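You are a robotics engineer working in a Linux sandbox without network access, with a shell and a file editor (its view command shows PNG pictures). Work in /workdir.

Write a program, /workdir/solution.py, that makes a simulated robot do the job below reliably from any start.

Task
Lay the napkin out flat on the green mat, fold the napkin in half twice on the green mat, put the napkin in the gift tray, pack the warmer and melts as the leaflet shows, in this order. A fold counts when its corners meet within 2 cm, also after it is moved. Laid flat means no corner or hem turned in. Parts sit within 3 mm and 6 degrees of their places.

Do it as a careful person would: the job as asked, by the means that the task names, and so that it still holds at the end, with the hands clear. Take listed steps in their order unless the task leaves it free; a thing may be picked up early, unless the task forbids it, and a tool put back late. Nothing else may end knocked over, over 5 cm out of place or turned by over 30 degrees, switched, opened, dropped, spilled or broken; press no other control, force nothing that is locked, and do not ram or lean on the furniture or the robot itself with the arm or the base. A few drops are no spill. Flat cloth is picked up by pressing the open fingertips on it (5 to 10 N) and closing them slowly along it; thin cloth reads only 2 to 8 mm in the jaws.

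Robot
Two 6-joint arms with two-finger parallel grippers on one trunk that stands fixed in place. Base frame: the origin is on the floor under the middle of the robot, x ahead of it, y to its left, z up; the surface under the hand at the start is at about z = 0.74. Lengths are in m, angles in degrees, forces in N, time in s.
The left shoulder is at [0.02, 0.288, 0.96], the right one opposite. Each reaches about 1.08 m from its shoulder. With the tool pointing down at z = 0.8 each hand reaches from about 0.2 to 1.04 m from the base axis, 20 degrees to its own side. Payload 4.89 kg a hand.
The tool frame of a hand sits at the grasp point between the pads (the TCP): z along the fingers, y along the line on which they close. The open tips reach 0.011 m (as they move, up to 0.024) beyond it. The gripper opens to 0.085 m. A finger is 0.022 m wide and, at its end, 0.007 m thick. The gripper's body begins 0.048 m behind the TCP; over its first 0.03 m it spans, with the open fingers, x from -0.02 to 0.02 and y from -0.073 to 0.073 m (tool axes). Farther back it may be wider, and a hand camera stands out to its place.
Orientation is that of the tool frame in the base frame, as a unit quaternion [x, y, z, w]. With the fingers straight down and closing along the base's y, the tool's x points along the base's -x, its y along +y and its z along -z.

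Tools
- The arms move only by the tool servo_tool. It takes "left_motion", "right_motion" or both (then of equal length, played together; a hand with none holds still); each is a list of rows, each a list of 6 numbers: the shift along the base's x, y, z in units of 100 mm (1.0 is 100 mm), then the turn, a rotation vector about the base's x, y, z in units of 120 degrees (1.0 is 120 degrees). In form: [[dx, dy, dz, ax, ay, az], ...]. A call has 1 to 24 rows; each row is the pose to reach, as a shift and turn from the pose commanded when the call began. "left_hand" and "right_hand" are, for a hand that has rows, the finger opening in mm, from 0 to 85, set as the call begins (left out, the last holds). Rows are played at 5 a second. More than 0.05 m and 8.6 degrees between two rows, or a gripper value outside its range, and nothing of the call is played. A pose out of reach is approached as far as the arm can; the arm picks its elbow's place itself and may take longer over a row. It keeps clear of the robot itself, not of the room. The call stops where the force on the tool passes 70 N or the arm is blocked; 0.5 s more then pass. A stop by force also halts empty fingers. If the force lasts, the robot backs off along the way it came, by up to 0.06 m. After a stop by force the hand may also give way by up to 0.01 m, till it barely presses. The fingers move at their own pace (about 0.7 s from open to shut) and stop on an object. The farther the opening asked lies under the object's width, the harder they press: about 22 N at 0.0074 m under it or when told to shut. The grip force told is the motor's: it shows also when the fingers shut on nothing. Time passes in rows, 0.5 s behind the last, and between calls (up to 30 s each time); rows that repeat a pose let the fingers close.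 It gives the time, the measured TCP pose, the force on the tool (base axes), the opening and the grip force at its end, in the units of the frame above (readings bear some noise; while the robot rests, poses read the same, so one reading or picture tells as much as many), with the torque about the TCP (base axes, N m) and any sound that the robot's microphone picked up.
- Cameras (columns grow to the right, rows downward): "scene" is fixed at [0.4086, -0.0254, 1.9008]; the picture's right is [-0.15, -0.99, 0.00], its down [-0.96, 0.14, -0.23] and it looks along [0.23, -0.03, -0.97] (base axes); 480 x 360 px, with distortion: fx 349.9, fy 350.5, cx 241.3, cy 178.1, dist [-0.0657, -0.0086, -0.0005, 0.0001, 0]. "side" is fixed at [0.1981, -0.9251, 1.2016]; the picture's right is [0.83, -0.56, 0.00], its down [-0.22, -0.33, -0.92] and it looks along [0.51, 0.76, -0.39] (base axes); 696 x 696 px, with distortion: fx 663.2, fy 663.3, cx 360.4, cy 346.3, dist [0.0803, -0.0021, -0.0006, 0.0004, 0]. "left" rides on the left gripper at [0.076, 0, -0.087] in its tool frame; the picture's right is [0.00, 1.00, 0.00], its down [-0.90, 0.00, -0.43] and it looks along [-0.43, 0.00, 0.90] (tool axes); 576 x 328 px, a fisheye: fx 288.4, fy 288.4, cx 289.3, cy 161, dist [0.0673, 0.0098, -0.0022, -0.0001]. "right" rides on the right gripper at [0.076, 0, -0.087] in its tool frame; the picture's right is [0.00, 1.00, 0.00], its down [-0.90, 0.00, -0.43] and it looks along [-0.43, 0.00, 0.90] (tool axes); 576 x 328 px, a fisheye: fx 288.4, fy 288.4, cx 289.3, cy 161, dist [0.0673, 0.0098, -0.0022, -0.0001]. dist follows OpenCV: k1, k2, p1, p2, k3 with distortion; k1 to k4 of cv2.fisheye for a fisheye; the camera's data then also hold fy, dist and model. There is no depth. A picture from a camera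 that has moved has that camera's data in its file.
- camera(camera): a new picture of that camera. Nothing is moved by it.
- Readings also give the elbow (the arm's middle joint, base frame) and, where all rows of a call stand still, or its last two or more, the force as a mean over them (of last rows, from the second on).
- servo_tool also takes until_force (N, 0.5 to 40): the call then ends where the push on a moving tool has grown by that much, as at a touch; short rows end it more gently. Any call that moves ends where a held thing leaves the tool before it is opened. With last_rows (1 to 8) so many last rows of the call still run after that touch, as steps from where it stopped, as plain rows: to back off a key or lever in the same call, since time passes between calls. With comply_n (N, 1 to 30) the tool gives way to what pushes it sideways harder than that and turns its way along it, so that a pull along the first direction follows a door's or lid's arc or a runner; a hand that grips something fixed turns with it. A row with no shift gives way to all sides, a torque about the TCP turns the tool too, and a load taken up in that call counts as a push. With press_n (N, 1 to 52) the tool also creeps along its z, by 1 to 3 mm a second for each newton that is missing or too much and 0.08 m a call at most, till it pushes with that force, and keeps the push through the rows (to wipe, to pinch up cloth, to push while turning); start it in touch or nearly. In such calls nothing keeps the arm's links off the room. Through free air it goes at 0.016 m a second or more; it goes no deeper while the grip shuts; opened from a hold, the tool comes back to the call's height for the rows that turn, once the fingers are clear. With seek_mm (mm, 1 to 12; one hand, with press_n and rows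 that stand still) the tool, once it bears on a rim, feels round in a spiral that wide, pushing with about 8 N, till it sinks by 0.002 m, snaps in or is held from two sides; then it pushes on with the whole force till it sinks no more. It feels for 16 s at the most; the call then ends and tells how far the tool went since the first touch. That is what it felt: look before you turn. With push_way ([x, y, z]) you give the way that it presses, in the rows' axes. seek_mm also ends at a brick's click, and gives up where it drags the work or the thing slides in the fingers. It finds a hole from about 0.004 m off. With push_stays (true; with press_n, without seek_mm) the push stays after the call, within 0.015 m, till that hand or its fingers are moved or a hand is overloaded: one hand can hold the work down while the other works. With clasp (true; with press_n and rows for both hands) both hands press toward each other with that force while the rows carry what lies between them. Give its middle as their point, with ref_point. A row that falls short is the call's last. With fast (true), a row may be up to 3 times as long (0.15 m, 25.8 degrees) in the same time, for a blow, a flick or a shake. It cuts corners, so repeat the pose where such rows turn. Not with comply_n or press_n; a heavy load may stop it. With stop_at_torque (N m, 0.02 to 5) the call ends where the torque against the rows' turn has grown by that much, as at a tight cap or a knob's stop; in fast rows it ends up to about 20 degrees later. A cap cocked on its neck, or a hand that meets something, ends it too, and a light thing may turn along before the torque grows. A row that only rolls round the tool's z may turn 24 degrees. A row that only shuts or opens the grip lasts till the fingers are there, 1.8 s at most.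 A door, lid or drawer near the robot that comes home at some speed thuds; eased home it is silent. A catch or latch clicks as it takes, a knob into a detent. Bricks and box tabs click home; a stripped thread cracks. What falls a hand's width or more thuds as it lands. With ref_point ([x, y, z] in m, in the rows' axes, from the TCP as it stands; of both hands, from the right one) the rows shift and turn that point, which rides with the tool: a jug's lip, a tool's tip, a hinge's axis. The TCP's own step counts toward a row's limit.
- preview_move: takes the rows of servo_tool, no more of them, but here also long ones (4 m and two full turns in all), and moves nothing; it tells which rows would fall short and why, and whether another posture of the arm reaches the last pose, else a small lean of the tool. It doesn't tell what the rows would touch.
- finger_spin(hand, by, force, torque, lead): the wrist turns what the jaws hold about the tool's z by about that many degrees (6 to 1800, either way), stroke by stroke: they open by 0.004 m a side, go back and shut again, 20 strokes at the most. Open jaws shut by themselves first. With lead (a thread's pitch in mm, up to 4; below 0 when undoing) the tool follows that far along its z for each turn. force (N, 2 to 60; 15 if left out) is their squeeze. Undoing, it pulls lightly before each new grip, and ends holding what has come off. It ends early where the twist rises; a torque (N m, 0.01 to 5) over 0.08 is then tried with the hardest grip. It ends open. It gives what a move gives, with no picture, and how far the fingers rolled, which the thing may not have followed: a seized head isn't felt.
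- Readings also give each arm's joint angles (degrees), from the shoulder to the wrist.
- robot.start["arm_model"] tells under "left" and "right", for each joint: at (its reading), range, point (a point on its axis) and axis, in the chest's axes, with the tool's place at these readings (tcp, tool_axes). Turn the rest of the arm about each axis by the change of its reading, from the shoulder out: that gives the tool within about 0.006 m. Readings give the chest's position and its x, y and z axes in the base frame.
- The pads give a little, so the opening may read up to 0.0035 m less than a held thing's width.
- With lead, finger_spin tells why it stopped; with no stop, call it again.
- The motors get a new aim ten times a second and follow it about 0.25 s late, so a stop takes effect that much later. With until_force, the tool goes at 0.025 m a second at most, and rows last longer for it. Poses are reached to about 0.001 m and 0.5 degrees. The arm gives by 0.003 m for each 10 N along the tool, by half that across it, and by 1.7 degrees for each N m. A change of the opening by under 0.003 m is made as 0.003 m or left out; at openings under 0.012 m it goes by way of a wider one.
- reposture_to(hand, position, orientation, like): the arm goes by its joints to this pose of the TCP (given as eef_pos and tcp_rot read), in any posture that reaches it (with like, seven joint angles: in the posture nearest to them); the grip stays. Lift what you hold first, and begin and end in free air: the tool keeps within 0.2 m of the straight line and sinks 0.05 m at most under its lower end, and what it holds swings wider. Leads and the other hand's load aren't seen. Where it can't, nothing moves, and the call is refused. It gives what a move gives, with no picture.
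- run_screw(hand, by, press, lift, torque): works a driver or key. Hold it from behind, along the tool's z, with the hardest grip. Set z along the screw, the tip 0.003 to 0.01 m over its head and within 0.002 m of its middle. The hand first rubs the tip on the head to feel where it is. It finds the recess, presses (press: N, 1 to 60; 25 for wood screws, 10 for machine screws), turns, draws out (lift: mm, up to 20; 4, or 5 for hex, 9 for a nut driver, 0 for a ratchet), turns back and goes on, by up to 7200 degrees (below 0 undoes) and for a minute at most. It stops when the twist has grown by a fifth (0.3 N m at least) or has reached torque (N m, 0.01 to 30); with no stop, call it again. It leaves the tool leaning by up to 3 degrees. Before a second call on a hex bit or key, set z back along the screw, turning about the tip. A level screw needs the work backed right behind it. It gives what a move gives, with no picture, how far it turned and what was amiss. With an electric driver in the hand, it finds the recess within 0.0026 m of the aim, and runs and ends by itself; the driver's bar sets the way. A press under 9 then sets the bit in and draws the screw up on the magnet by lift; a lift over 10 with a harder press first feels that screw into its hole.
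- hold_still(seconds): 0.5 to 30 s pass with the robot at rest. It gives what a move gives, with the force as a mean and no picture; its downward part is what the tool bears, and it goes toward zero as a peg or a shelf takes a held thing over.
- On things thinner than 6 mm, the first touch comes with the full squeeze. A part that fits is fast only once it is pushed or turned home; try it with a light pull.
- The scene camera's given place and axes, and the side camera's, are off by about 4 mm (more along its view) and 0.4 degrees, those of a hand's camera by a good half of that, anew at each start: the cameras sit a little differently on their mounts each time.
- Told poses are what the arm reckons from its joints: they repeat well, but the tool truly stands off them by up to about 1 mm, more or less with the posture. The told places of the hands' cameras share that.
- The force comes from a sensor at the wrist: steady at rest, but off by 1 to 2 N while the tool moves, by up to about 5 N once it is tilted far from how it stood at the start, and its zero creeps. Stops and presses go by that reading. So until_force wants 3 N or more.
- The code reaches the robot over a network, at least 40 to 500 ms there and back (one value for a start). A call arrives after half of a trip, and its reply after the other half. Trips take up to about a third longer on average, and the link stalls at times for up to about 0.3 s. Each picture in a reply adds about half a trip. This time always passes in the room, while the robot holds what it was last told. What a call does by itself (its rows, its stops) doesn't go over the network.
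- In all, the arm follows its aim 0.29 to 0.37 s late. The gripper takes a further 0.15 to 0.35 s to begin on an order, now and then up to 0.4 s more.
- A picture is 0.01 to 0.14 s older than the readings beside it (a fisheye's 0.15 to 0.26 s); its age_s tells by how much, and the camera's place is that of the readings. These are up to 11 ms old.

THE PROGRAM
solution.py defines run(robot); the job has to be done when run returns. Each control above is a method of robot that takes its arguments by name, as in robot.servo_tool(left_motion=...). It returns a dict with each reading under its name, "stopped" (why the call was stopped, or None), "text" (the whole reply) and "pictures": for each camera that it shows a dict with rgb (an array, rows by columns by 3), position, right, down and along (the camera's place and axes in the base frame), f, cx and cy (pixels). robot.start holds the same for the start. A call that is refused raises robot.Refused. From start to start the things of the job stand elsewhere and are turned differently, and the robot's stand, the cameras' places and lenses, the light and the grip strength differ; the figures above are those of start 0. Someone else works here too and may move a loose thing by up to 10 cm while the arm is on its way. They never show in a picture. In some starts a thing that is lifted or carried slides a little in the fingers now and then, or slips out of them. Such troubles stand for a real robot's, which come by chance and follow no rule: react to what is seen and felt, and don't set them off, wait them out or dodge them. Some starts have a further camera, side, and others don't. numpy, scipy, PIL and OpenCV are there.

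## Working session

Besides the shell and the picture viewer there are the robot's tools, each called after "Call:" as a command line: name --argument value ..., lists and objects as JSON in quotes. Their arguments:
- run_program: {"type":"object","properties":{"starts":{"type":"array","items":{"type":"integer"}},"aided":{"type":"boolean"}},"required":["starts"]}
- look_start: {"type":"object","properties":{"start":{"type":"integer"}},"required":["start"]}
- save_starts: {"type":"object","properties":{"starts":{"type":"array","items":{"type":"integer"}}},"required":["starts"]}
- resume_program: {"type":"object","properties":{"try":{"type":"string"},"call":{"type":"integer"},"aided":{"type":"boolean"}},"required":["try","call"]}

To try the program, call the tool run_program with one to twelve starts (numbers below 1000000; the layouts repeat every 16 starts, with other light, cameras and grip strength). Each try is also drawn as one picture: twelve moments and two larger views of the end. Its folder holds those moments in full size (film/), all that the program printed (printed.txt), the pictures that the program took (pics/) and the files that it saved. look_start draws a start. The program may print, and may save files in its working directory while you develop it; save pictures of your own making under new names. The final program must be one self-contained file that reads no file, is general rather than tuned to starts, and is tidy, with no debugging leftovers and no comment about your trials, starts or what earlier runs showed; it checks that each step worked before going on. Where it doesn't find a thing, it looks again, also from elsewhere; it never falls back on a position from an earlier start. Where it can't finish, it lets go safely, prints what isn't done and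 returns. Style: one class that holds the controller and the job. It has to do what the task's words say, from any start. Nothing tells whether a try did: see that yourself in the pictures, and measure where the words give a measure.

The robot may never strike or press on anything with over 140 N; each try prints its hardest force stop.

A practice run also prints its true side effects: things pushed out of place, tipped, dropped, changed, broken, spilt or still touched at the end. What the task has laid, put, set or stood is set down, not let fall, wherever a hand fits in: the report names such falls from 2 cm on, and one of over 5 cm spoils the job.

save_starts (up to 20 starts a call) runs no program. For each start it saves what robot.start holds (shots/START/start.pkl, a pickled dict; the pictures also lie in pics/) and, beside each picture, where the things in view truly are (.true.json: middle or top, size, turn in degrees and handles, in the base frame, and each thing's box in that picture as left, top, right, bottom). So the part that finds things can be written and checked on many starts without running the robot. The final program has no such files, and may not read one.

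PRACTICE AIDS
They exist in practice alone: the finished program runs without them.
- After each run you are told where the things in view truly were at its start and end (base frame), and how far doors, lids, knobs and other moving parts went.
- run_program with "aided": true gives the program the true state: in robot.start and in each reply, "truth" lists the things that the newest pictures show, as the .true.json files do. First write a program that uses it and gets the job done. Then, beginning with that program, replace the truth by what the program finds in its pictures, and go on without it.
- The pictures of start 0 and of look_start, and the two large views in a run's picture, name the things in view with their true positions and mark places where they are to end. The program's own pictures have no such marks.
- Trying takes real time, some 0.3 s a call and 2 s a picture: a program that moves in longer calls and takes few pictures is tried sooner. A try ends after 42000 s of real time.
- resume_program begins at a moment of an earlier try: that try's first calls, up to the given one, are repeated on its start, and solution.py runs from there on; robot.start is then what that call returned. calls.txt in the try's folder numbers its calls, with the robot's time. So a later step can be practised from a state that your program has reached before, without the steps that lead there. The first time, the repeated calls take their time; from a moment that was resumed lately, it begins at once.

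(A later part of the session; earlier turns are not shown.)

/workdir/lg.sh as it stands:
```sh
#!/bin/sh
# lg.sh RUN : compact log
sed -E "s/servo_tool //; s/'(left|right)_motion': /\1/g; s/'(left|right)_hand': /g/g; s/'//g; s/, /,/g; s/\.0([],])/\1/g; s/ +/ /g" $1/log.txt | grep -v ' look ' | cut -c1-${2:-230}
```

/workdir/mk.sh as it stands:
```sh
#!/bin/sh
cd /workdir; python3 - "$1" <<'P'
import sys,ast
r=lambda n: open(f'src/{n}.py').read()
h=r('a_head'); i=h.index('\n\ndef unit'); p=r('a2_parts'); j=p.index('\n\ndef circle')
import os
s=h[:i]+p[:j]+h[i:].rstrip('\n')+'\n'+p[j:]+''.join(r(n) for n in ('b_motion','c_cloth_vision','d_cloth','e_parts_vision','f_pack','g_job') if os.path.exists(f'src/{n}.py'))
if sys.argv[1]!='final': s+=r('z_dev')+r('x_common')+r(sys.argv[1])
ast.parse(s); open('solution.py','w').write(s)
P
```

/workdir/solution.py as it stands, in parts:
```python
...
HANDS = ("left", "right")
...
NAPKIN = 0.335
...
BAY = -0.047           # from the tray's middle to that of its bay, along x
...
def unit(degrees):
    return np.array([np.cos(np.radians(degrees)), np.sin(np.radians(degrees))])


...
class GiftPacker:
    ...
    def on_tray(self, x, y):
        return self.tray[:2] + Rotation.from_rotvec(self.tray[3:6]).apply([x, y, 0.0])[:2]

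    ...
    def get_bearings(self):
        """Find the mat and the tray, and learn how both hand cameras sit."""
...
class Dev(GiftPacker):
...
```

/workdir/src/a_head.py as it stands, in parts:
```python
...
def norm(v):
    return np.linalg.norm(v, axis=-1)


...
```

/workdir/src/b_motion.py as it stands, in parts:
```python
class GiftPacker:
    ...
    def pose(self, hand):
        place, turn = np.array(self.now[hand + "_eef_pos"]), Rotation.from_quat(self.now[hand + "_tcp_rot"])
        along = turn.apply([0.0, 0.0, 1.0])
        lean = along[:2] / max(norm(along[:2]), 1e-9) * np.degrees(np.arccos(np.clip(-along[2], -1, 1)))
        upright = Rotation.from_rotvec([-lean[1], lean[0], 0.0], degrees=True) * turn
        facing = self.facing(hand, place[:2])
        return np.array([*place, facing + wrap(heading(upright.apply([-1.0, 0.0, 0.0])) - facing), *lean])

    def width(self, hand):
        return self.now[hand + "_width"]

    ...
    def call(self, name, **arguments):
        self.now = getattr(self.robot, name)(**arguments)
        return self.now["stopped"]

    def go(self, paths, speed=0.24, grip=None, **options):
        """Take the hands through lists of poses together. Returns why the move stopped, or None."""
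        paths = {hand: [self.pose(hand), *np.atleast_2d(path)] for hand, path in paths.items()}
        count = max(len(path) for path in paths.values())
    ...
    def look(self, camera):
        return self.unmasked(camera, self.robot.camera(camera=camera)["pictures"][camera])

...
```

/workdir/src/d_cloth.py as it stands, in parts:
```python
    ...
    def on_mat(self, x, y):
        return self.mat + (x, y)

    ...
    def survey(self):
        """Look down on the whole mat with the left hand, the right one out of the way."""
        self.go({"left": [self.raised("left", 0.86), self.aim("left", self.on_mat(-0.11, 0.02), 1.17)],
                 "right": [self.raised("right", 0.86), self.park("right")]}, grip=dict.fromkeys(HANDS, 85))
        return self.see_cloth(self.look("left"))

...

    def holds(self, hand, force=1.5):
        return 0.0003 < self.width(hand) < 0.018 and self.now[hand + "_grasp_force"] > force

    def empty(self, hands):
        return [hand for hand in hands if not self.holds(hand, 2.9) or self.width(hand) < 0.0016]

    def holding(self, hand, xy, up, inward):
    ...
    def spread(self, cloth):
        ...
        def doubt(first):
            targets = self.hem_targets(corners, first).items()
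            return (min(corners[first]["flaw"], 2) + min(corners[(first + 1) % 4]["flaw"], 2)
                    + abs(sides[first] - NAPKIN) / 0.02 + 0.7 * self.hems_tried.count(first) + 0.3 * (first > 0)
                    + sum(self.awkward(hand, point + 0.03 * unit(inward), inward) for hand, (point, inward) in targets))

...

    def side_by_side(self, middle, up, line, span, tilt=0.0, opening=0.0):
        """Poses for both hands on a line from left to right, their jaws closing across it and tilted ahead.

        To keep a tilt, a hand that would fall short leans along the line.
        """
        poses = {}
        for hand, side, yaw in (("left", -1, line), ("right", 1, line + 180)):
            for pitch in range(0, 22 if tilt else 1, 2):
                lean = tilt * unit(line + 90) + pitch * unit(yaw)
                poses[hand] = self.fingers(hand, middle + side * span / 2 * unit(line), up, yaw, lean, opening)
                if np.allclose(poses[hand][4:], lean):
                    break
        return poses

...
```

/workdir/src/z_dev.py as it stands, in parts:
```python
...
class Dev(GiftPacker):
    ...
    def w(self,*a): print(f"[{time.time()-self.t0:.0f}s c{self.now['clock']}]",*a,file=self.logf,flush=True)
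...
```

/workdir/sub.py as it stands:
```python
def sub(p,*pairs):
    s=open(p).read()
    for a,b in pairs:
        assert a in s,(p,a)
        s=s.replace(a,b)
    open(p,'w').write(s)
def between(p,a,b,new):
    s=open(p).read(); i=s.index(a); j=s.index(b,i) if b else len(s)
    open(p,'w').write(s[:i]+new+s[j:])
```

```bash
cd /workdir && ./lg.sh runs/034_start62 300 | awk '/SEEN 2/{f=1} f' | head -60; grep -n "" runs/034_start62/calls.txt | sed -n 150,185p
```

```text
[2036s c242.1] N21 SEEN 2 0.7 0.2 0.2 0.4 [164 161 162 164] 0.005 area 0.0285 TRUE open 0.26 top 0.757 [[138,16,1],[138,19,2],[137,18,9],[132,17,16]]
[2041s c243.9] {right4} |r [0.5378,-0.2964,1.1014][0,-0,0] F[0,-0.5,-0.3] w0.0851 g0.1
[2044s c244.8] {right1} |r [0.5379,-0.2967,1.1009][0,-0,0] F[-0.1,0.1,0.3] w0.0851 g0.0
[2055s c248.2] {right8,g85.0} |r [0.7233,-0.1064,0.8997][0,-0,-0] F[-0.5,-0.2,0] w0.0851 g0.0
[2058s c249.1] {right1} |r [0.7233,-0.1068,0.9][0,0,-0] F[-0.4,-0.7,0.5] w0.0851 g0.1
[2059s c249.1] calib right [631.9,-106.4,0,0,0,-2.1,0,0,0,0,0,0] 0.9517598244795934
[2069s c252.7] {left13,g68,right13,g68.0} |l [0.6984,0.2335,0.809][-86,3,0] F[0.1,0.3,0.3] w0.0683 g0.0 |r [0.7091,0.1061,0.8088][95,3,0] F[-0.4,-0.6,0.5] w0.0683 g0.1
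[2072s c252.7] N22 ends [[-26,6.5],[-12.5,-157],[-27.8,9.8],[-15.6,-158.1]] TRUE open 0.26 top 0.757 [[138,16,1],[138,19,2],[137,18,9],[132,17,16]]
[2079s c254.6] {left3,right3} |l [0.6966,0.2363,0.7621][-86,3,-0] F[-0.3,-0.1,0] w0.0683 g0.1 |r [0.706,0.1087,0.7625][94,3,0] F[-0.4,-0.2,0.4] w0.0683 g0.1
[2092s c255.9] {press_n: 5,left3,right3} |l [0.6969,0.2365,0.7586][-86,3,-0] F[-0.5,0.4,4.9] w0.0689 g1.5 |r [0.706,0.1084,0.7584][94,3,0] F[-0.3,-0.4,3.4] w0.0683 g0.7
[2112s c257.3] {press_n: 5,left3,right3} |l [0.6969,0.2365,0.7586][-86,3,-0] F[-0.3,0.6,5.3] w0.0689 g1.0 |r [0.7061,0.1085,0.7583][94,3,0] F[-0.6,-0.4,4.5] w0.0683 g1.0
[2137s c258.9] {press_n: 5,left1,gnp.float64(50.666666666666664),right1,gnp.float64(50.666666666666664)} |l [0.7064,0.2372,0.7622][-85,3,0] F[-3.2,0.4,11.8] w0.0511 g3.1 |r [0.7146,0.1089,0.7618][94,2,0] F[-3.9,-1.6,10.8] w0.0511 g3.2
[2168s c260.9] {press_n: 5,left1,gnp.float64(33.333333333333336),right1,gnp.float64(33.333333333333336)} |l [0.7163,0.2376,0.7645][-85,3,0] F[0.3,0.2,10.8] w0.0329 g1.6 |r [0.7236,0.1101,0.7643][94,3,0] F[-2.6,-1.1,11.8] w0.0325 g1.3
[2198s c262.6] {press_n: 5,left1,gnp.float64(16.0),right1,gnp.float64(16.0)} |l [0.7246,0.2376,0.7662][-85,3,0] F[-1,0.2,11.2] w0.014 g2.7 |r [0.7322,0.1111,0.7658][94,3,1] F[-1.4,-0.3,7.9] w0.0136 g3.2
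[2236s c264.2] {press_n: 5,left1,g0,right1,g0.0} |l [0.7285,0.2376,0.7665][-86,3,-0] F[-1.4,-1.6,7.2] w0.008 g37.9 |r [0.7364,0.1114,0.766][94,3,1] F[-2.6,1.8,7.1] w0.0035 g44.1
[2246s c264.2] N23 swept 0.008 0.0035 TRUE open 0.19 top 0.771 [[146,14,1],[146,17,2],[146,16,11],[134,16,17]]
[2336s c268.2] {left15,right15} |l [0.5258,0.1318,0.7728][-8,-0,0] F[0.5,0.7,-0.6] w0.0038 g43.7 |r [0.6489,0.1127,0.7721][176,0,-0] F[-0.3,-0.6,0.4] w0.0035 g44.2
[2336s c268.2] SHORT left [0.003,0.018,-0.004,-8.027,-0.114,0.008]
[2336s c268.2] SHORT right [0,-0.001,-0.004,-3.893,0.446,-0.36]
[2341s c268.2] N24 swung TRUE open 0.2 top 0.778 [[-162,13,1],[-165,14,3],[-161,12,12],[-168,-4,17]]
[2373s c269.8] {left16,right16} |l [0.5262,0.1191,0.7791][-7,-0,-0] F[1.3,-0.2,0] w0.0038 g43.7 |r [0.649,0.0935,0.7865][177,0,-0] F[-2.1,0.5,-0.1] w0.0035 g43.7
[2373s c269.8] SHORT left [0.004,0.257,-0.012,-7.218,-0.122,-0.107]
[2373s c269.8] SHORT right [0.001,0.232,-0.005,-2.744,0.335,-0.352]
[2389s c269.8] N25 landed TRUE open 0.2 top 0.79 [[-157,-4,1],[-160,-3,3],[-156,-5,12],[-163,-21,17]]
[2421s c271.8] {press_n: 3,left3,right3} |l [0.5258,0.1193,0.7766][-7,-0,-0] F[1.1,-0.2,-0.2] w0.0038 g44.0 |r [0.6486,0.0925,0.7825][177,0,-0] F[-1.9,0.6,0.3] w0.0035 g44.3
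[2449s c273.2] {press_n: 3,left3,right3} |l [0.5253,0.119,0.7726][-7,-0,-0] F[1.7,-0.6,-0.4] w0.0038 g43.9 |r [0.6481,0.0928,0.7791][177,0,-0] F[-1.8,0.6,0.1] w0.0035 g43.4
[2483s c274.6] {press_n: 3,left3,right3} |l [0.5258,0.1196,0.7707][-7,-0,-0] F[1.5,-0.7,2] w0.0038 g44.2 |r [0.6486,0.0929,0.776][177,0,-0] F[-1.7,0.3,0.6] w0.0035 g43.6
[2513s c275.9] {press_n: 3,left3,right3} |l [0.526,0.1195,0.7704][-7,-0,-0] F[1.1,-0.4,2.5] w0.0038 g43.7 |r [0.6489,0.0926,0.773][177,0,-0] F[-2.2,0.3,1] w0.0035 g43.0
[2536s c277.6] {press_n: 3,left1,g28,right1,g28.0} |l [0.5229,0.108,0.7689][-7,-0,-0] F[-0.2,0.8,-0.3] w0.028 g0.1 |r [0.6465,0.081,0.7732][177,0,-0] F[-0.3,0.4,0.7] w0.0276 g0.1
[2546s c279.2] {press_n: 3,left1,g52,right1,g52.0} |l [0.5204,0.096,0.7678][-7,-0,-0] F[-0.8,0.4,-0.6] w0.0522 g0.0 |r [0.644,0.0688,0.7721][177,0,-0] F[-0.3,0.5,0.3] w0.0528 g0.1
[2549s c279.2] N26 unpleated TRUE open 0.24 top 0.763 [[-157,-5,1],[-160,-4,3],[-156,-7,12],[-163,-21,17]]
[2554s c281.2] {left4,right4} |l [0.5201,0.0963,0.8701][-7,-0,-0] F[-0.8,-0.1,-0.5] w0.0522 g0.0 |r [0.6435,0.0687,0.8701][177,0,-0] F[-0.6,-0.2,-0.1] w0.0528 g0.0
[2566s c286.7] {left24,right24,g85.0} |l [0.5784,0.514,1.0003][-0,-0,0] F[-0.5,0,-0.2] w0.0522 g0.1 |r [0.5657,-0.1057,0.9799][0,0,-0] F[0.1,0.1,0.6] w0.0851 g0.0
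[2570s c287.7] {right1} |r [0.5656,-0.1055,0.9798][0,0,-0] F[-0.1,0.1,0.5] w0.0851 g0.0
[2571s c287.7] N27 stowed: not seen TRUE open 0.24 top 0.763 [[-157,-5,1],[-160,-4,3],[-156,-7,12],[-163,-21,17]]
[2577s c290.3] {left8,g85,right8,g85.0} |l [0.5877,0.2642,1.1699][0,0,-0] F[-0.2,0.9,-0.3] w0.0847 g0.0 |r [0.528,-0.1965,1.0005][0,-0,0] F[-0.4,0.2,-0.2] w0.0851 g0.1
[2578s c290.3] N28 SEEN 2 0.3 0.8 0.2 0.1 [152 164 153 163] 0.008 area 0.0268 TRUE open 0.24 top 0.763 [[-157,-5,1],[-160,-4,3],[-156,-7,12],[-163,-21,17]]
[2582s c292.1] {right4} |r [0.5377,-0.2963,1.0995][-0,0,-0] F[-0.2,0.1,0.1] w0.0851 g0.1
[2585s c293.1] {right1} |r [0.5378,-0.2961,1.0995][-0,0,-0] F[-0.4,0.1,-0.2] w0.0851 g0.1
[2595s c296.3] {right8,g85.0} |r [0.7225,-0.1068,0.8998][0,0,0] F[-0.6,-0.3,0.4] w0.0851 g0.0
[2598s c297.2] {right1} |r [0.7224,-0.107,0.8998][0,0,0] F[-0.7,-0.3,0.4] w0.0851 g0.0
[2599s c297.2] calib right [632.1,-106.2,0,0,0,-2.1,0,0,0,0,0,0] 0.9331296905222736
[2610s c301.2] {left15,g68,right15,g68.0} |l [0.5613,0.2121,0.8084][-104,3,-1] F[-0.1,0.3,-0.2] w0.0679 g0.1 |r [0.5294,0.0879,0.8093][76,3,-1] F[-0.2,-0.6,0.9] w0.0683 g0.0
[2614s c301.2] N29 ends [[-156.5,-7],[-194,-154],[-160.1,-5.3],[-196.4,-153.9]] TRUE open 0.24 top 0.763 [[-157,-5,1],[-160,-4,3],[-156,-7,12],[-163,-21,17]]
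[2623s c303.1] {left3,right3} |l [0.5569,0.2146,0.7621][-103,3,-1] F[-0.4,0.4,-0.3] w0.0679 g0.0 |r [0.5275,0.0898,0.7621][76,3,-1] F[-0.5,-0.4,1.1] w0.0683 g0.1
[2640s c304.4] {press_n: 5,left3,right3} |l [0.5576,0.2143,0.7588][-103,3,-1] F[0.2,0.4,3.4] w0.0679 g0.8 |r [0.5274,0.0901,0.7593][76,3,-1] F[0,-0.1,0.8] w0.0683 g0.1
[2660s c305.8] {press_n: 5,left3,right3} |l [0.5577,0.2143,0.7586][-104,3,-1] F[-0.2,0.4,4.3] w0.0679 g1.3 |r [0.5279,0.0899,0.7586][76,3,-1] F[-0.6,-1.2,4.9] w0.0683 g1.1
[2687s c307.4] {press_n: 5,left1,gnp.float64(50.666666666666664),right1,gnp.float64(50.666666666666664)} |l [0.5668,0.2122,0.7626][-104,3,-1] F[-2.9,1.3,13.6] w0.0497 g3.3 |r [0.5347,0.0891,0.7618][76,2,-1] F[-5.4,0,12.4] w0.0514 g4.8
[2715s c309.2] {press_n: 5,left1,gnp.float64(33.333333333333336),right1,gnp.float64(33.333333333333336)} |l [0.5753,0.2101,0.7648][-104,3,-1] F[-0.2,0.5,10.7] w0.0311 g1.3 |r [0.546,0.0867,0.7645][76,3,-1] F[-0.8,-1.1,9.7] w0.0325 g1.5
[2746s c310.9] {press_n: 5,left1,gnp.float64(16.0),right1,gnp.float64(16.0)} |l [0.5816,0.2087,0.7664][-104,3,-1] F[-0.7,0.6,9.8] w0.0129 g4.9 |r [0.5537,0.0846,0.7661][76,3,-1] F[-1.1,0.5,9.8] w0.0136 g1.9
[2782s c312.7] {press_n: 5,left1,g0,right1,g0.0} |l [0.5856,0.2081,0.7666][-104,3,-1] F[-2.1,-0.7,9.5] w0.0053 g27.7 |r [0.5575,0.0836,0.7664][76,3,-1] F[-0.8,1,7.7] w0.0032 g43.5
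[2791s c312.7] N30 swept 0.0053 0.0032 TRUE open 0.19 top 0.78 [[-109,-17,9],[-108,-15,11],[-109,-16,15],[-113,-32,13]]
[2860s c316.5] {left15,right15} STOP stopped in row 15 (left hand): the arm was blocked (arm near the other arm); the commanded pose is now the measured one |l [0.5245,0.1392,0.773][-16,0,-0] F[0.2,0,-0.2] w0.0038 g44.4 |r [0.6458,0.1025,0.7727][163,-0,-0] F[-0.5,-0.2,0.4] w0.0032 g43.3
[2860s c316.5] TEXT stops so far: 1
[2860s c316.5] TEXT stopped in row 15 (left hand): the arm was blocked (arm near the other arm); the commanded pose is now the measured one
[2868s c316.5] N31 abandon TRUE open 0.19 top 0.786 [[-191,-101,15],[-193,-100,17],[-194,-101,21],[-176,-105,20]]
[2891s c318.5] {left1,g36,right1,g36.0} |l [0.5245,0.1395,0.7729][-16,0,-0] F[0,-0.1,-0.5] w0.036 g0.1 |r [0.6459,0.1026,0.7728][163,-0,-0] F[-0.4,0,0.1] w0.036 g0.1
[2891s c318.5] TEXT stops so far: 1
[2904s c319.8] {left3,right3} |l [0.5242,0.1395,0.8501][-17,0,-0] F[-0.4,-0.1,-0.7] w0.036 g0.1 |r [0.6458,0.1026,0.8502][163,-0,-0] F[-0.3,-0.5,-0.1] w0.036 g0.0
[2904s c319.8] TEXT stops so far: 1
150:150 252.8 s camera
151:151 253.1 s camera
152:152 254.6 s servo_tool
153:153 255.9 s servo_tool
154:154 257.3 s servo_tool
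155:155 258.9 s servo_tool
156:156 260.9 s servo_tool
157:157 262.6 s servo_tool
158:158 264.2 s servo_tool
159:159 264.4 s camera
160:160 264.6 s camera
161:161 268.2 s servo_tool
162:162 268.4 s camera
163:163 269.8 s servo_tool
164:164 269.9 s camera
165:165 270.1 s camera
166:166 270.3 s camera
167:167 271.8 s servo_tool
168:168 273.2 s servo_tool
169:169 274.6 s servo_tool
170:170 275.9 s servo_tool
171:171 277.6 s servo_tool
172:172 279.2 s servo_tool
173:173 279.3 s camera
174:174 279.5 s camera
175:175 281.2 s servo_tool
176:176 286.7 s servo_tool
177:177 287.7 s servo_tool
178:178 287.8 s camera
179:179 290.3 s servo_tool
180:180 290.4 s camera
181:181 292.1 s servo_tool
182:182 293.1 s servo_tool
183:183 293.2 s camera
184:184 296.3 s servo_tool
185:185 297.2 s servo_tool
```

```bash
cd /workdir && python3 - <<'P'
import re,glob,ast,numpy as np,collections
for d in sorted(glob.glob('runs/034_start*')+glob.glob('runs/033_start*')):
    L=open(d+'/log.txt').read().split('\n'); last=''; out=[]
    for i,l in enumerate(L):
        m=re.match(r'\[\d+s c([\d.]+)\] N\d+ (\S+ ?\S*)',l)
        if m: last=m.group(2)
        m=re.match(r'\[\d+s c([\d.]+)\] SHORT (\w+) (.*)',l)
        if m and not last.startswith(('swept','swung')):
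            v=np.array(ast.literal_eval(m.group(3)))
            if np.linalg.norm(v[:3])>0.008: out.append(f"{float(m.group(1)):.0f}:{last[:10]}:{m.group(2)[0]}{np.round(v[:3]*1000).astype(int).tolist()}")
    print(d[-11:],' '.join(out)[:400])
P
```

```text
033_start32 
033_start33 
033_start34 
033_start35 
033_start36 
033_start37 
033_start38 
033_start39 
033_start40 
033_start43 
033_start45 
033_start46 
034_start52 
034_start53 
034_start54 
034_start55 
034_start56 
034_start57 
034_start58 
034_start59 
034_start60 148:trail L=0.:l[5, 0, 105] 148:trail L=0.:r[0, 0, 100]
034_start61 
034_start62 
034_start63 
```

```bash
cd /workdir && ./lg.sh runs/034_start54 260 | awk '/N10 /{f=1} /N12 /{f=0} f' | head -12; echo; ./lg.sh runs/034_start57 260 | awk '/N16 /{f=1} /N18 /{f=0} f' | head -12; echo; ./lg.sh runs/034_start54 260 | awk '/N19 /{f=1} /N22 /{f=0} f' | head -14;  echo; ./lg.sh runs/034_start56 260 | awk '/N16 /{f=1} /N19 /{f=0} f' | head -14; grep SEEN runs/034_start59/log.txt | cut -c1-220
```

```text
[1602s c194] N10 tips [[126,-146],[124,176],[-204,179],[-196,-150]] TRUE open 0.95 top 0.752 [[129,-150,1],[-197,-149,4],[-208,174,12],[121,171,11]]
[1609s c196.8] {left4,right4} |l [0.8511,0.314,0.7683][-0,0,0] F[-0.2,0,-0.3] w0.0383 g0.1 |r [0.5661,0.3142,0.7683][0,0,-0] F[0.4,-0.1,0.6] w0.0383 g0.0
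[1620s c198.3] {press_n: 6,left3,right3} |l [0.851,0.314,0.7636][-0,0,0] F[-0.9,0,3.8] w0.0389 g0.3 |r [0.5663,0.3141,0.7634][0,0,0] F[0.1,-0.9,4.4] w0.0383 g0.1
[1631s c199.9] {press_n: 6,left3,right3} |l [0.8511,0.314,0.7636][-0,0,0] F[-1.1,0.2,5.6] w0.0389 g0.9 |r [0.5663,0.3142,0.7634][0,0,0] F[0.1,-0.9,5.6] w0.0383 g0.6
[1691s c205.8] {press_n: 6,left1,g0,right1,g0.0} |l [0.8514,0.3136,0.7647][-0,0,0] F[0.3,-0.9,6.9] w0.0023 g2.8 |r [0.5666,0.3146,0.765][0,0,0] F[-0.2,-0.1,6.1] w0.0023 g5.9
[1703s c205.8] N11 abandon TRUE open 0.89 top 0.759 [[133,-138,1],[-199,-134,4],[-211,163,6],[122,160,10]]
[1724s c209] {left1,g36,right1,g36.0} |l [0.8512,0.3135,0.7641][-0,0,0] F[0.1,0.1,0.1] w0.0364 g0.0 |r [0.5665,0.3145,0.7651][0,0,0] F[0,0,0.2] w0.0364 g0.1
[1733s c210.7] {left3,right3} |l [0.8506,0.3134,0.8475][0,-0,0] F[-0.1,0.3,0] w0.0364 g0.1 |r [0.5663,0.3142,0.8463][0,0,0] F[0,0.2,0.2] w0.0364 g0.0
[1740s c214] {left12,g85,right12,g85.0} |l [0.6361,0.3187,1.1692][0,0,-0] F[0,0.5,-0.3] w0.0851 g0.1 |r [0.5759,-0.142,0.9998][-0,-0,0] F[1.1,0.3,0.4] w0.0851 g0.1

[2048s c269.9] N16 tips [[157,-170],[155,164],[-154,186],[-173,-140]] TRUE open 0.96 top 0.751 [[-158,181,11],[-172,-142,1],[153,-163,10],[152,152,1]]
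[2056s c272.9] {left4,right4} |l [0.9341,0.2493,0.7678][-5,0,-0] F[-0.7,-0.3,-0.2] w0.038 g0.1 |r [0.6523,0.2728,0.7684][-5,4,-0] F[-0.3,-0.1,0.5] w0.0385 g0.1
[2067s c274.5] {press_n: 6,left3,right3} |l [0.9343,0.2494,0.7639][-5,1,-0] F[-2,0.2,6.9] w0.0385 g0.4 |r [0.6532,0.2734,0.7642][-5,4,-1] F[-1.2,-0.5,4] w0.0385 g1.0
[2080s c276.1] {press_n: 6,left3,right3} |l [0.9342,0.2494,0.7639][-5,1,-0] F[-2.4,0.4,6.9] w0.0385 g0.8 |r [0.6532,0.2734,0.7641][-5,4,-1] F[-0.8,-0.8,5.9] w0.0385 g1.0
[2153s c282.2] {press_n: 6,left1,g0,right1,g0.0} |l [0.9345,0.25,0.7656][-5,0,-0] F[-1.2,0.2,5.5] w0.002 g11.6 |r [0.6536,0.2727,0.7654][-4,4,-0] F[0.4,-0.1,5.3] w0.0015 g39.8
[2167s c282.2] N17 abandon TRUE open 0.89 top 0.761 [[-163,162,11],[-168,-131,1],[156,-148,10],[152,134,1]]
[2190s c285.3] {left1,g36,right1,g36.0} |l [0.9343,0.25,0.7657][-5,0,-0] F[-0.8,-0.2,-0.4] w0.036 g0.3 |r [0.6535,0.2728,0.7655][-4,4,-0] F[-0.2,0.3,0] w0.0355 g0.1
[2196s c286.9] {left3,right3} |l [0.9342,0.2499,0.8459][-5,0,-0] F[-0.1,-0.4,-0.4] w0.036 g0.1 |r [0.6527,0.273,0.847][-5,5,2] F[0.4,0,-0.7] w0.0355 g0.0
[2196s c286.9] SHORT left [-0,-0,-0.004,0,0,0]
[2204s c290.3] {left12,g85,right12,g85.0} |l [0.6877,0.2702,1.1699][-0,0,-0] F[-0.2,-0.4,-0.5] w0.0853 g0.0 |r [0.6279,-0.1902,1.0001][-0,0,-0] F[0,0.6,-0.5] w0.0848 g0.0

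[2289s c287.7] N19 ends [[-192.5,17],[-192.5,-145],[-192.5,20],[-194,-142]] TRUE open 0.5 top 0.752 [[146,19,3],[141,13,1],[-191,18,1],[-183,18,11]]
[2296s c290.3] {left3,right3} |l [0.5654,0.2852,0.7666][-90,3,-0] F[-0.7,0.3,0.3] w0.0445 g0.1 |r [0.5642,0.1568,0.7668][89,3,0] F[0.8,-0.1,0.5] w0.0445 g0.1
[2311s c291.8] {press_n: 5,left3,right3} |l [0.5657,0.2853,0.763][-90,3,-0] F[-0.5,0.3,4.1] w0.0445 g0.1 |r [0.5649,0.1567,0.763][89,3,0] F[0.6,-0.3,5] w0.0448 g0.6
[2346s c294.4] {press_n: 5,left1,g0,right1,g0.0} |l [0.5865,0.285,0.7649][-90,3,-0] F[-0.8,-0.1,8.2] w0.0049 g11.9 |r [0.5872,0.1571,0.7647][90,4,0] F[2,0,9.2] w0.0065 g2.1
[2361s c294.4] N20 swept 0.0049 0.0065 TRUE open 0.45 top 0.772 [[138,25,4],[137,16,1],[-160,13,4],[-158,2,32]]
[2380s c294.4] N21 abandon TRUE open 0.45 top 0.772 [[138,25,4],[137,16,1],[-160,13,4],[-158,2,32]]
[2408s c298.6] {left1,g36,right1,g36.0} |l [0.5868,0.2848,0.7651][-90,3,-0] F[-0.1,0.3,0.2] w0.036 g0.1 |r [0.5873,0.1571,0.7648][90,4,0] F[0.3,0.2,1.1] w0.0356 g0.0
[2422s c300.1] {left3,right3} |l [0.5859,0.2853,0.8465][-90,3,-0] F[-0.2,0.1,-0.3] w0.036 g0.1 |r [0.5857,0.1567,0.8465][90,3,0] F[1.1,0.2,0.6] w0.0356 g0.0
[2432s c303.7] {left13,g85,right13,g85.0} |l [0.6356,0.3175,1.1702][0,-0,-0] F[-0.2,-0.2,-0.6] w0.0851 g0.0 |r [0.5761,-0.1422,0.9999][-0,0,-0] F[0.7,0.1,0.2] w0.0848 g0.0

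[1634s c230.9] N16 ends [[-189.5,53],[-195.5,-110.5],[-193.1,51],[-196.5,-109.5]] TRUE open 0.51 top 0.753 [[-196,44,1],[139,46,2],[139,52,7],[-193,53,7]]
[1640s c232.7] {left3,right3} |l [0.4694,0.1816,0.7663][-91,3,-0] F[0.3,-0.3,0.2] w0.0437 g0.0 |r [0.4667,0.0534,0.7669][89,3,-0] F[-0.4,0.2,-0.3] w0.0441 g0.1
[1651s c234] {press_n: 5,left3,right3} |l [0.4693,0.1817,0.763][-91,3,-0] F[0.1,0.1,4.9] w0.0441 g0.7 |r [0.4676,0.0535,0.7635][89,3,-0] F[-0.3,-0.7,4.5] w0.0445 g0.6
[1679s c236.2] {press_n: 5,left1,g0,right1,g0.0} |l [0.4908,0.1808,0.7652][-91,4,0] F[0.9,-1,7.3] w0.0042 g2.8 |r [0.4885,0.0532,0.7654][89,3,0] F[-1,0.3,9.3] w0.0042 g4.4
[1686s c236.2] N17 swept 0.0042 0.0042 TRUE open 0.46 top 0.766 [[-159,34,8],[134,51,2],[134,56,7],[-159,40,6]]
[1694s c236.2] N18 abandon TRUE open 0.46 top 0.766 [[-159,34,8],[134,51,2],[134,56,7],[-159,40,6]]
[1722s c239.4] {left1,g36,right1,g36.0} |l [0.491,0.1808,0.7655][-91,4,0] F[0.2,-0.1,-0.2] w0.0361 g0.2 |r [0.4882,0.0532,0.7658][89,3,0] F[0.6,0,-0.7] w0.0361 g0.1
[1731s c240.7] {left3,right3} |l [0.4896,0.1812,0.847][-91,3,0] F[0.2,-0.6,-0.4] w0.0361 g0.1 |r [0.487,0.0528,0.8461][89,3,0] F[0.2,0.3,-0.4] w0.0361 g0.1
[1731s c240.7] SHORT right [-0.001,-0,-0.004,0,-0.569,-0.239]
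[1743s c244.1] {left13,g85,right13,g85.0} |l [0.5401,0.1698,1.1699][0,0,0] F[0.1,-0.2,-0.8] w0.0851 g0.1 |r [0.4808,-0.2904,1][-0,0,0] F[0.2,0.4,0] w0.0851 g0.0
[144s c55.0] N1 SEEN None 5.6 2.4 2.6 1.7 [ 79 200 126 217] 0.063 area 0.0284 TRUE open 0.25 top 0.802 [[-135, -1, 4], [-77, -70, 1], [-52, -77, 17], [71, 86, 17]]
[1622s c201.6] N9 SEEN None 0.2 0.7 0.5 1.9 [333 331 278 294] 0.022 area 0.0969 TRUE open 0.84 top 0.766 [[109, -91, 2], [82, 158, 1], [-209, 181, 3], [-214, -151, 6]]
[1916s c236.7] N12 SEEN None 0.4 0.6 0.4 0.4 [326 337 282 328] 0.007 area 0.1014 TRUE open 0.88 top 0.758 [[114, -87, 2], [122, 167, 1], [-207, 183, 3], [-207, -145, 11]]
[2507s c292.4] N15 SEEN None 0.4 0.1 0.3 0.2 [329 293 326 290] 0.004 area 0.0970 TRUE open 0.85 top 0.754 [[120, 157, 2], [-135, 169, 1], [-154, -159, 2], [114, -164, 3]]
[2876s c332.7] N18 SEEN None 0.4 0.1 0.5 0.3 [325 297 328 292] 0.010 area 0.0974 TRUE open 0.86 top 0.757 [[113, 151, 3], [-161, 135, 1], [-143, -193, 1], [139, -153, 1]]
[3202s c369.4] N20 SEEN None 0.3 0.4 0.6 0.4 [317 287 330 283] 0.008 area 0.0922 TRUE open 0.81 top 0.757 [[87, 156, 3], [-176, 120, 7], [-143, -196, 1], [127, -147, 1]]
[3659s c411.4] N23 SEEN None 0.3 0.1 0.3 0.3 [328 296 332 288] 0.007 area 0.0973 TRUE open 0.85 top 0.761 [[120, 166, 2], [-133, 172, 2], [-152, -156, 1], [123, -151, 1]]
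```

```bash
cd /workdir && cat > sq.py <<'P'
import re,glob,sys,numpy as np,ast
# sq.py RUN : layer offsets (rel. layer 1) through the first stow, in the napkin's frame
for d in sorted(glob.glob(sys.argv[1]+'_*')):
    L=open(d+'/log.txt').read().split('\n'); order=None; n=0; out=[]
    for l in L:
        m=re.match(r'\[\d+s c([\d.]+)\] N\d+ (.*?) ?(area [\d.]+)? ?TRUE open (\S+) top (\S+) (\[\[.*\]\])',l)
        if not m: continue
        t=m.group(2); C=np.array(ast.literal_eval(m.group(6)))
        if t.startswith('SEEN 0'):
            i=np.argsort(C[:,0]); nn=i[:2][np.argsort(C[i[:2],1])]; fa=i[2:][np.argsort(C[i[2:],1])]; order=[fa[0],fa[1],nn[1],nn[0]]
        if order is None: continue
        if t.startswith('SEEN 2'): n+=1
        if n==1 and t.startswith(('SEEN 2','swept','swung','over','landed','unpl','stowed')):
            C=C[order]; R=(C-C[0])[1:].copy(); R[:,2]=C[1:,2]
            if not t.startswith(('SEEN','swept')): R=np.column_stack([R[:,1],-R[:,0],R[:,2]])
            D=np.linalg.norm(C[:,None]-C,axis=-1).max(); D2=np.linalg.norm((C[:,None]-C)[...,:2],axis=-1).max()
            out.append(f"  {t[:22]:22s} L1{C[0].tolist()} "+' '.join('(%3d,%3d,%2d)'%tuple(r) for r in R)+f' {D:.0f}/{D2:.0f}')
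    if out: print(d[-7:],L[0].split('VAR')[-1]); print('\n'.join(out))
P
python3 sq.py runs/034 | grep -v -e landed -e stowed
```

```text
start53  0.02 0.019 0.06
  SEEN 2 0.3 0.3 0.7 0.7 L1[143, 17, 1] ( -2,  5, 2) ( -3,  0,19) (-20, -1,12) 23/20
  swept 0.0101 0.0097    L1[146, 16, 1] ( -1,  5, 2) ( -2, -2,19) ( -8, -6,16) 19/13
  swung                  L1[-166, 14, 1] (  0,  5, 1) (-11,  2,20) (-18,  3,16) 24/18
  unpleated              L1[-169, 7, 1] (  0,  4, 1) (-10,  1,20) (-17,  2,16) 23/17
start54  0.012 0.033 0.06
  SEEN 2 1.6 0.5 0.8 0.8 L1[137, 8, 1] (  1, 10, 1) ( -8,  9, 3) ( -4, 14, 7) 16/15
  swept 0.0121 0.0049    L1[136, 7, 1] (  2,  9, 2) ( -7,  7, 3) ( -3, 11, 8) 13/11
  swung                  L1[-167, -3, 1] (  3,  7, 2) (-12, 12, 4) ( -7, 16, 9) 19/17
  unpleated              L1[-162, -18, 1] (  4,  7, 2) (-12, 12, 4) ( -6, 16, 9) 19/17
start56  0.012 0.019 0.05
  SEEN 2 0.4 0.1 0.8 0.8 L1[139, 46, 1] (  1,  4, 3) (  9, -3,24) (-17, -5,18) 27/26
  swept 0.0065 0.008     L1[146, 45, 1] (  1,  5, 2) (  8, -2,23) (-21, -1,17) 30/29
  swung                  L1[-155, 18, 2] (  2,  4, 5) ( -5, -2,25) (-28,  5,17) 32/30
  unpleated              L1[-162, -6, 2] (  7, -1, 4) (  2, -8,25) (-22, -1,18) 32/29
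start57  0.02 0.019 0.05
  SEEN 2 0.2 0.3 1.1 1.0 L1[136, 18, 1] (  1,  5, 6) ( -1, -5,17) (-25, -5,25) 35/28
  swept 0.004 0.01       L1[140, 18, 1] (  0,  5, 6) ( -7, -8,17) (-35, -4,26) 43/36
  swung                  L1[-154, 9, 1] (  0,  5, 6) (-25,  4,16) (-46, 15,24) 54/48
  unpleated              L1[-151, -4, 1] (  0,  5, 6) (-24,  5,16) (-47, 15,25) 55/49
start58  0.012 0.033 0.05
  SEEN 2 0.2 0.2 0.4 0.8 L1[123, 36, 2] ( 29,-10, 1) ( 14, 14, 4) ( 16, 13, 8) 31/31
  swept 0.0064 0.0064    L1[128, 31, 2] ( 29,-12, 1) ( 15, 13, 5) ( 17, 12, 8) 31/31
  swung                  L1[-124, 22, 9] (  6, -9, 4) (  1, 19, 3) (  0, 22, 7) 32/32
  unpleated              L1[-122, 6, 9] (  6, -8, 3) (  1, 21, 3) (  1, 24, 7) 33/32
start60  0.012 0.019 0.06
  SEEN 2 0.3 0.2 0.6 0.7 L1[142, 9, 1] ( -9,  8, 1) (  4, 12, 8) ( -8,  3,14) 16/15
  swept 0.0057 0.0039    L1[148, 9, 1] ( -9,  8, 1) (  4, 10, 9) ( -9,  4,14) 16/14
  swung                  L1[-173, -9, 1] ( -9,  8, 1) (  4,  7, 9) (-10,  3,14) 17/15
  unpleated              L1[-165, -26, 1] ( -8,  9, 1) (  3,  7, 9) (-10,  4,14) 17/13
start62  0.012 0.033 0.06
  SEEN 2 0.7 0.2 0.2 0.4 L1[138, 16, 1] (  0,  3, 2) ( -1,  2, 9) ( -6,  1,16) 16/6
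  swept 0.008 0.0035     L1[146, 14, 1] (  0,  3, 2) (  0,  2,11) (-12,  2,17) 20/12
  swung                  L1[-162, 13, 1] (  1,  3, 3) ( -1, -1,12) (-17,  6,17) 24/18
  unpleated              L1[-157, -5, 1] (  1,  3, 3) ( -2, -1,12) (-16,  6,17) 23/17
start63  0.02 0.033 0.06
  SEEN 2 0.5 0.1 0.6 1.0 L1[130, 54, 1] (  3,  1, 9) ( 11, -9, 4) (  7,-10,11) 16/14
  swept 0.0099 0.0075    L1[136, 58, 1] (  3,  1, 9) ( 12, -9, 3) (  5,-12,12) 17/15
  swung                  L1[-151, 32, 1] (  3, -1, 9) (  1,-12, 4) (-13, -8,13) 19/17
  unpleated              L1[-150, 12, 1] (  4, -1, 9) (  1,-12, 4) (-11, -7,14) 18/16
```

```bash
cd /workdir && python3 - <<'P'
import re,glob,numpy as np
rows=[]
for d in sorted(glob.glob('runs/034_start*')+glob.glob('runs/033_start*')):
    L=[l for l in open(d+'/log.txt').read().split('\n')]
    for i,l in enumerate(L):
        if 'press_n' not in l: continue
        for h in ('left','right'):
            if re.search(f"'{h}_hand': (np.float64\()?0(\.0)?[,}}]",l):
                m=re.search(r'\|'+h[0]+r' [^|]*? w([\d.-]+) g([\d.]+)',l); w,g=float(m.group(1)),float(m.group(2))
                seq=[]; fate='?'
                for k in L[i+1:i+80]:
                    if f"'{h}_hand'" in k: fate='opened'; break
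                    if 'left the tool' in k and f'({h} hand)' in k: fate='SLIP'; break
                    m=re.search(r'\|'+h[0]+r' [^|]*? w([\d.-]+) g([\d.]+)',k)
                    if m: seq.append((round(float(m.group(1))*1000,1),float(m.group(2))))
                rows.append((w,g,d[5:8]+d[-2:],h[0],fate,seq))
print(len(rows), sum(r[4]=='SLIP' for r in rows))
for r in sorted(rows,key=lambda r:r[1]):
    if r[1]<4.5 or r[0]<0.0016 or r[4]=='SLIP': print(round(r[0]*1000,1),r[1],*r[2:5],len(r[5]),r[5][:3],r[5][-1:])
P
```

```text
371 2
0.0 0.1 03462 l ? 0 [] []
0.8 0.3 03461 l opened 0 [] []
0.3 0.6 03463 r opened 0 [] []
0.0 0.7 03455 l opened 0 [] []
0.0 0.8 03338 l opened 0 [] []
0.0 1.1 03334 r opened 0 [] []
0.0 1.2 03457 r opened 0 [] []
0.0 1.4 03338 r opened 0 [] []
0.0 1.4 03456 r opened 0 [] []
2.1 1.7 03455 r opened 0 [] []
1.5 1.7 03455 l opened 0 [] []
0.0 1.7 03456 r opened 0 [] []
0.8 1.9 03338 r opened 0 [] []
6.5 2.1 03454 r opened 0 [] []
4.8 2.6 03336 r opened 0 [] []
3.2 2.6 03336 l opened 0 [] []
2.3 2.7 03456 l opened 0 [] []
4.0 2.8 03336 r opened 2 [(2.4, 20.1), (2.4, 19.5)] [(2.4, 19.5)]
2.3 2.8 03454 l opened 0 [] []
4.4 2.8 03455 r opened 0 [] []
4.2 2.8 03456 l opened 0 [] []
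3.2 2.8 03458 r opened 0 [] []
2.9 3.0 03455 l ? 2 [(2.1, 22.6), (2.1, 22.8)] [(2.1, 22.8)]
2.3 3.0 03456 r opened 5 [(2.3, 3.0), (2.3, 2.5), (2.3, 2.8)] [(2.3, 3.5)]
2.1 3.2 03338 l opened 6 [(2.1, 2.1), (2.1, 3.2), (2.1, 2.0)] [(2.3, 3.2)]
2.9 3.3 03332 l opened 4 [(2.0, 31.1), (2.0, 30.8), (2.0, 30.8)] [(2.0, 31.3)]
2.0 3.3 03336 l opened 13 [(2.0, 4.0), (2.0, 4.3), (2.0, 3.6)] [(2.4, 4.6)]
2.0 3.4 03336 r ? 2 [(2.0, 3.4), (2.0, 3.3)] [(2.0, 3.3)]
2.4 3.5 03458 l opened 15 [(2.4, 4.5), (2.4, 4.0), (2.4, 3.8)] [(2.4, 4.4)]
2.3 3.7 03454 l opened 6 [(2.3, 3.5), (2.3, 2.9), (2.3, 3.3)] [(2.3, 3.4)]
2.4 3.8 03346 r opened 3 [(2.4, 3.2), (2.4, 2.9), (2.4, 3.0)] [(2.4, 3.0)]
4.8 3.8 03453 l ? 3 [(2.1, 35.4), (2.1, 35.9), (2.1, 35.4)] [(2.1, 35.4)]
2.4 3.9 03336 l opened 4 [(2.4, 3.4), (2.4, 3.9), (2.4, 3.2)] [(2.4, 3.8)]
2.8 3.9 03346 r opened 7 [(2.8, 3.9), (2.8, 4.0), (2.8, 3.7)] [(2.8, 3.8)]
2.4 4.0 03336 l opened 3 [(2.4, 3.2), (2.4, 3.6), (2.4, 3.6)] [(2.4, 3.6)]
2.4 4.1 03336 r opened 3 [(2.4, 4.4), (2.4, 4.3), (2.4, 3.7)] [(2.4, 3.7)]
2.4 4.1 03458 r opened 8 [(2.4, 4.0), (2.4, 4.2), (2.4, 4.4)] [(2.4, 4.0)]
3.6 4.2 03336 l opened 15 [(2.4, 2.2), (2.4, 2.3), (2.4, 2.0)] [(2.4, 2.3)]
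2.7 4.3 03456 l opened 0 [] []
2.3 4.3 03456 l opened 5 [(2.3, 3.9), (1.9, 4.2), (2.3, 4.8)] [(2.3, 4.5)]
2.1 4.4 03455 r opened 5 [(2.1, 3.9), (2.1, 5.1), (2.1, 5.3)] [(2.1, 5.3)]
4.2 4.4 03456 r opened 0 [] []
2.1 4.6 03461 l SLIP 0 [] []
1.5 7.8 03459 l opened 0 [] []
1.2 9.6 03459 r opened 0 [] []
1.5 11.9 03459 r opened 0 [] []
0.0 18.2 03455 r opened 0 [] []
0.0 18.3 03455 l opened 0 [] []
0.0 18.8 03455 r opened 0 [] []
0.0 20.0 03460 r opened 0 [] []
1.5 21.8 03455 r opened 0 [] []
0.0 22.2 03338 r opened 0 [] []
1.5 22.2 03346 l opened 8 [(1.5, 22.2), (1.5, 21.3), (1.5, 21.9)] [(1.5, 21.9)]
1.5 22.9 03455 r opened 0 [] []
0.0 29.0 03453 l opened 0 [] []
1.5 31.9 03452 l opened 0 [] []
1.5 32.3 03452 r opened 0 [] []
0.8 34.4 03461 r opened 0 [] []
0.0 35.5 03462 l opened 0 [] []
0.8 36.2 03334 r SLIP 0 [] []
1.5 38.0 03459 l opened 0 [] []
1.5 38.1 03459 r opened 0 [] []
1.5 39.8 03457 r opened 0 [] []<stdin>:8: SyntaxWarning: invalid escape sequence '\('
```

```bash
cd /workdir && cp -r src old/src_1915 && python3 - <<'P'
from sub import sub, between
sub('src/b_motion.py',('''                return self.now["stopped"]
        return None

    def stay''','''                return self.now["stopped"]
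        short = max(norm(self.pose(hand)[:3] - path[-1, :3]) for hand, path in paths.items())
        return "fell short" if short > 0.015 else None

    def stay'''))
sub('src/d_cloth.py',
('''    def holds(self, hand, force=1.5):
        return 0.0003 < self.width(hand) < 0.018 and self.now[hand + "_grasp_force"] > force

    def empty(self, hands):
        return [hand for hand in hands if not self.holds(hand, 2.9) or self.width(hand) < 0.0016]
''','''    def holds(self, hand, thinnest=0.0003):
        return thinnest < self.width(hand) < 0.018 and self.now[hand + "_grasp_force"] > 1.2

    def empty(self, hands):
        """The hands that have shut on next to nothing, once their fingers have come to rest."""
        if any(self.now[hand + "_grasp_force"] < 5 for hand in hands):
            self.stay(hands)
        return [hand for hand in hands if not self.holds(hand, 0.0011)]
'''),
('''    def side_by_side(self, middle, up, line, span, tilt=0.0, opening=0.0):
        """Poses for both hands on a line from left to right, their jaws closing across it and tilted ahead.

        To keep a tilt, a hand that would fall short leans along the line.
        """
        poses = {}
        for hand, side, yaw in (("left", -1, line), ("right", 1, line + 180)):
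            for pitch in range(0, 22 if tilt else 1, 2):
''','''    def side_by_side(self, middle, up, line, span, tilt=0.0, opening=0.0, apart=(0.0, 0.0)):
        """Poses for both hands on a line from left to right, their jaws closing across it and tilted ahead.

        The wrists lean apart by two angles. To keep a tilt, a hand that would fall short leans along the line.
        """
        poses = {}
        for hand, side, yaw, least in zip(HANDS, (-1, 1), (line, line + 180), apart):
            for pitch in least + np.arange(0, 22 if tilt else 1, 2):
'''),
('''+ abs(sides[first] - NAPKIN) / 0.02 + 0.7''','''+ abs(sides[first] - NAPKIN) / 0.02 + max(sides[first - 2] - min(sides[first - 1], sides[first - 3]) - 0.02, 0) / 0.02
                    + 0.7'''),
)
P
cat > src/run22.py <<'P'
def run(robot):
    c=Dev(robot); c.fits=[]
    if not c.get_bearings(): print('no bearings'); return
    def go(tag,st,speed=0.2):
        r=c.go({h:[s[h] for s in st] for h in HANDS},speed,grip=dict.fromkeys(HANDS,20))
        e=[np.round((c.pose(h)-st[-1][h])*[1e3,1e3,1e3,1,1,1]).astype(int).tolist() for h in HANDS]
        bad=r or max(map(abs,e[0]+e[1]))>3
        c.w('R',tag,r,e); return (tag+(' BAD' if bad else ' ok'))
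    c.survey(); out=[]; H=0.1
    y=np.interp(c.mat[1],[0.15,0.25],[-0.1,-0.13])+0.066
    go('in',[c.side_by_side(c.on_mat(-0.18,y),0.2,-90,0.14)])
    for span in (0.12,0.113,0.106):
        out.append(go(f's{span}',[c.side_by_side(c.on_mat(x,y),H,-90,span,0,0.04) for x in (-0.18,0.15)]))
    start=c.on_mat(0.03,y+0.015); square=np.degrees(c.tray[5])
    for span,ap in ((0.136,(12,5)),(0.136,(9,3)),(0.136,(6,2))):
        ap=np.array(ap)
        def swung(turn):
            way=(c.on_tray(BAY,0.22)-start)*(unit(turn)[1],1-unit(turn)[0])
            return c.side_by_side(start+way,H,-90+(square+90)*turn/90,span,apart=ap*min(turn/75,1))
        bay=lambda left,up: c.side_by_side(c.on_tray(BAY,left),up,square,span,apart=ap)
        if span==0.136 and ap[0]==12: go('to',[swung(0)]); out.append(go(f'swing{ap}',[swung(t) for t in range(0,91,15)]))
        else: out.append(go(f'back{ap}',[bay(0.0,H),bay(0.22,H)]))
        out.append(go(f'bay{ap}',[bay(0.15,H),bay(0.05,0.07),bay(-0.035,0.045)]))
        if ap[0]==12: c.look('scene')
    print(np.round(c.mat,2),*out)
P
./mk.sh run22 && grep -n "def doubt" -A8 solution.py
```

```text
806:        def doubt(first):
807-            targets = self.hem_targets(corners, first).items()
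808-            return (min(corners[first]["flaw"], 2) + min(corners[(first + 1) % 4]["flaw"], 2)
809-                    + abs(sides[first] - NAPKIN) / 0.02 + max(sides[first - 2] - min(sides[first - 1], sides[first - 3]) - 0.02, 0) / 0.02
810-                    + 0.7 * self.hems_tried.count(first) + 0.3 * (first > 0)
811-                    + sum(self.awkward(hand, point + 0.03 * unit(inward), inward) for hand, (point, inward) in targets))
812-
813-        first = min(range(4), key=doubt)
814-        if cloth["area"] > 0.062 and sides[first] > 0.24 and len(self.hems_tried) < (5 if cloth["area"] > 0.09 else 3):
```

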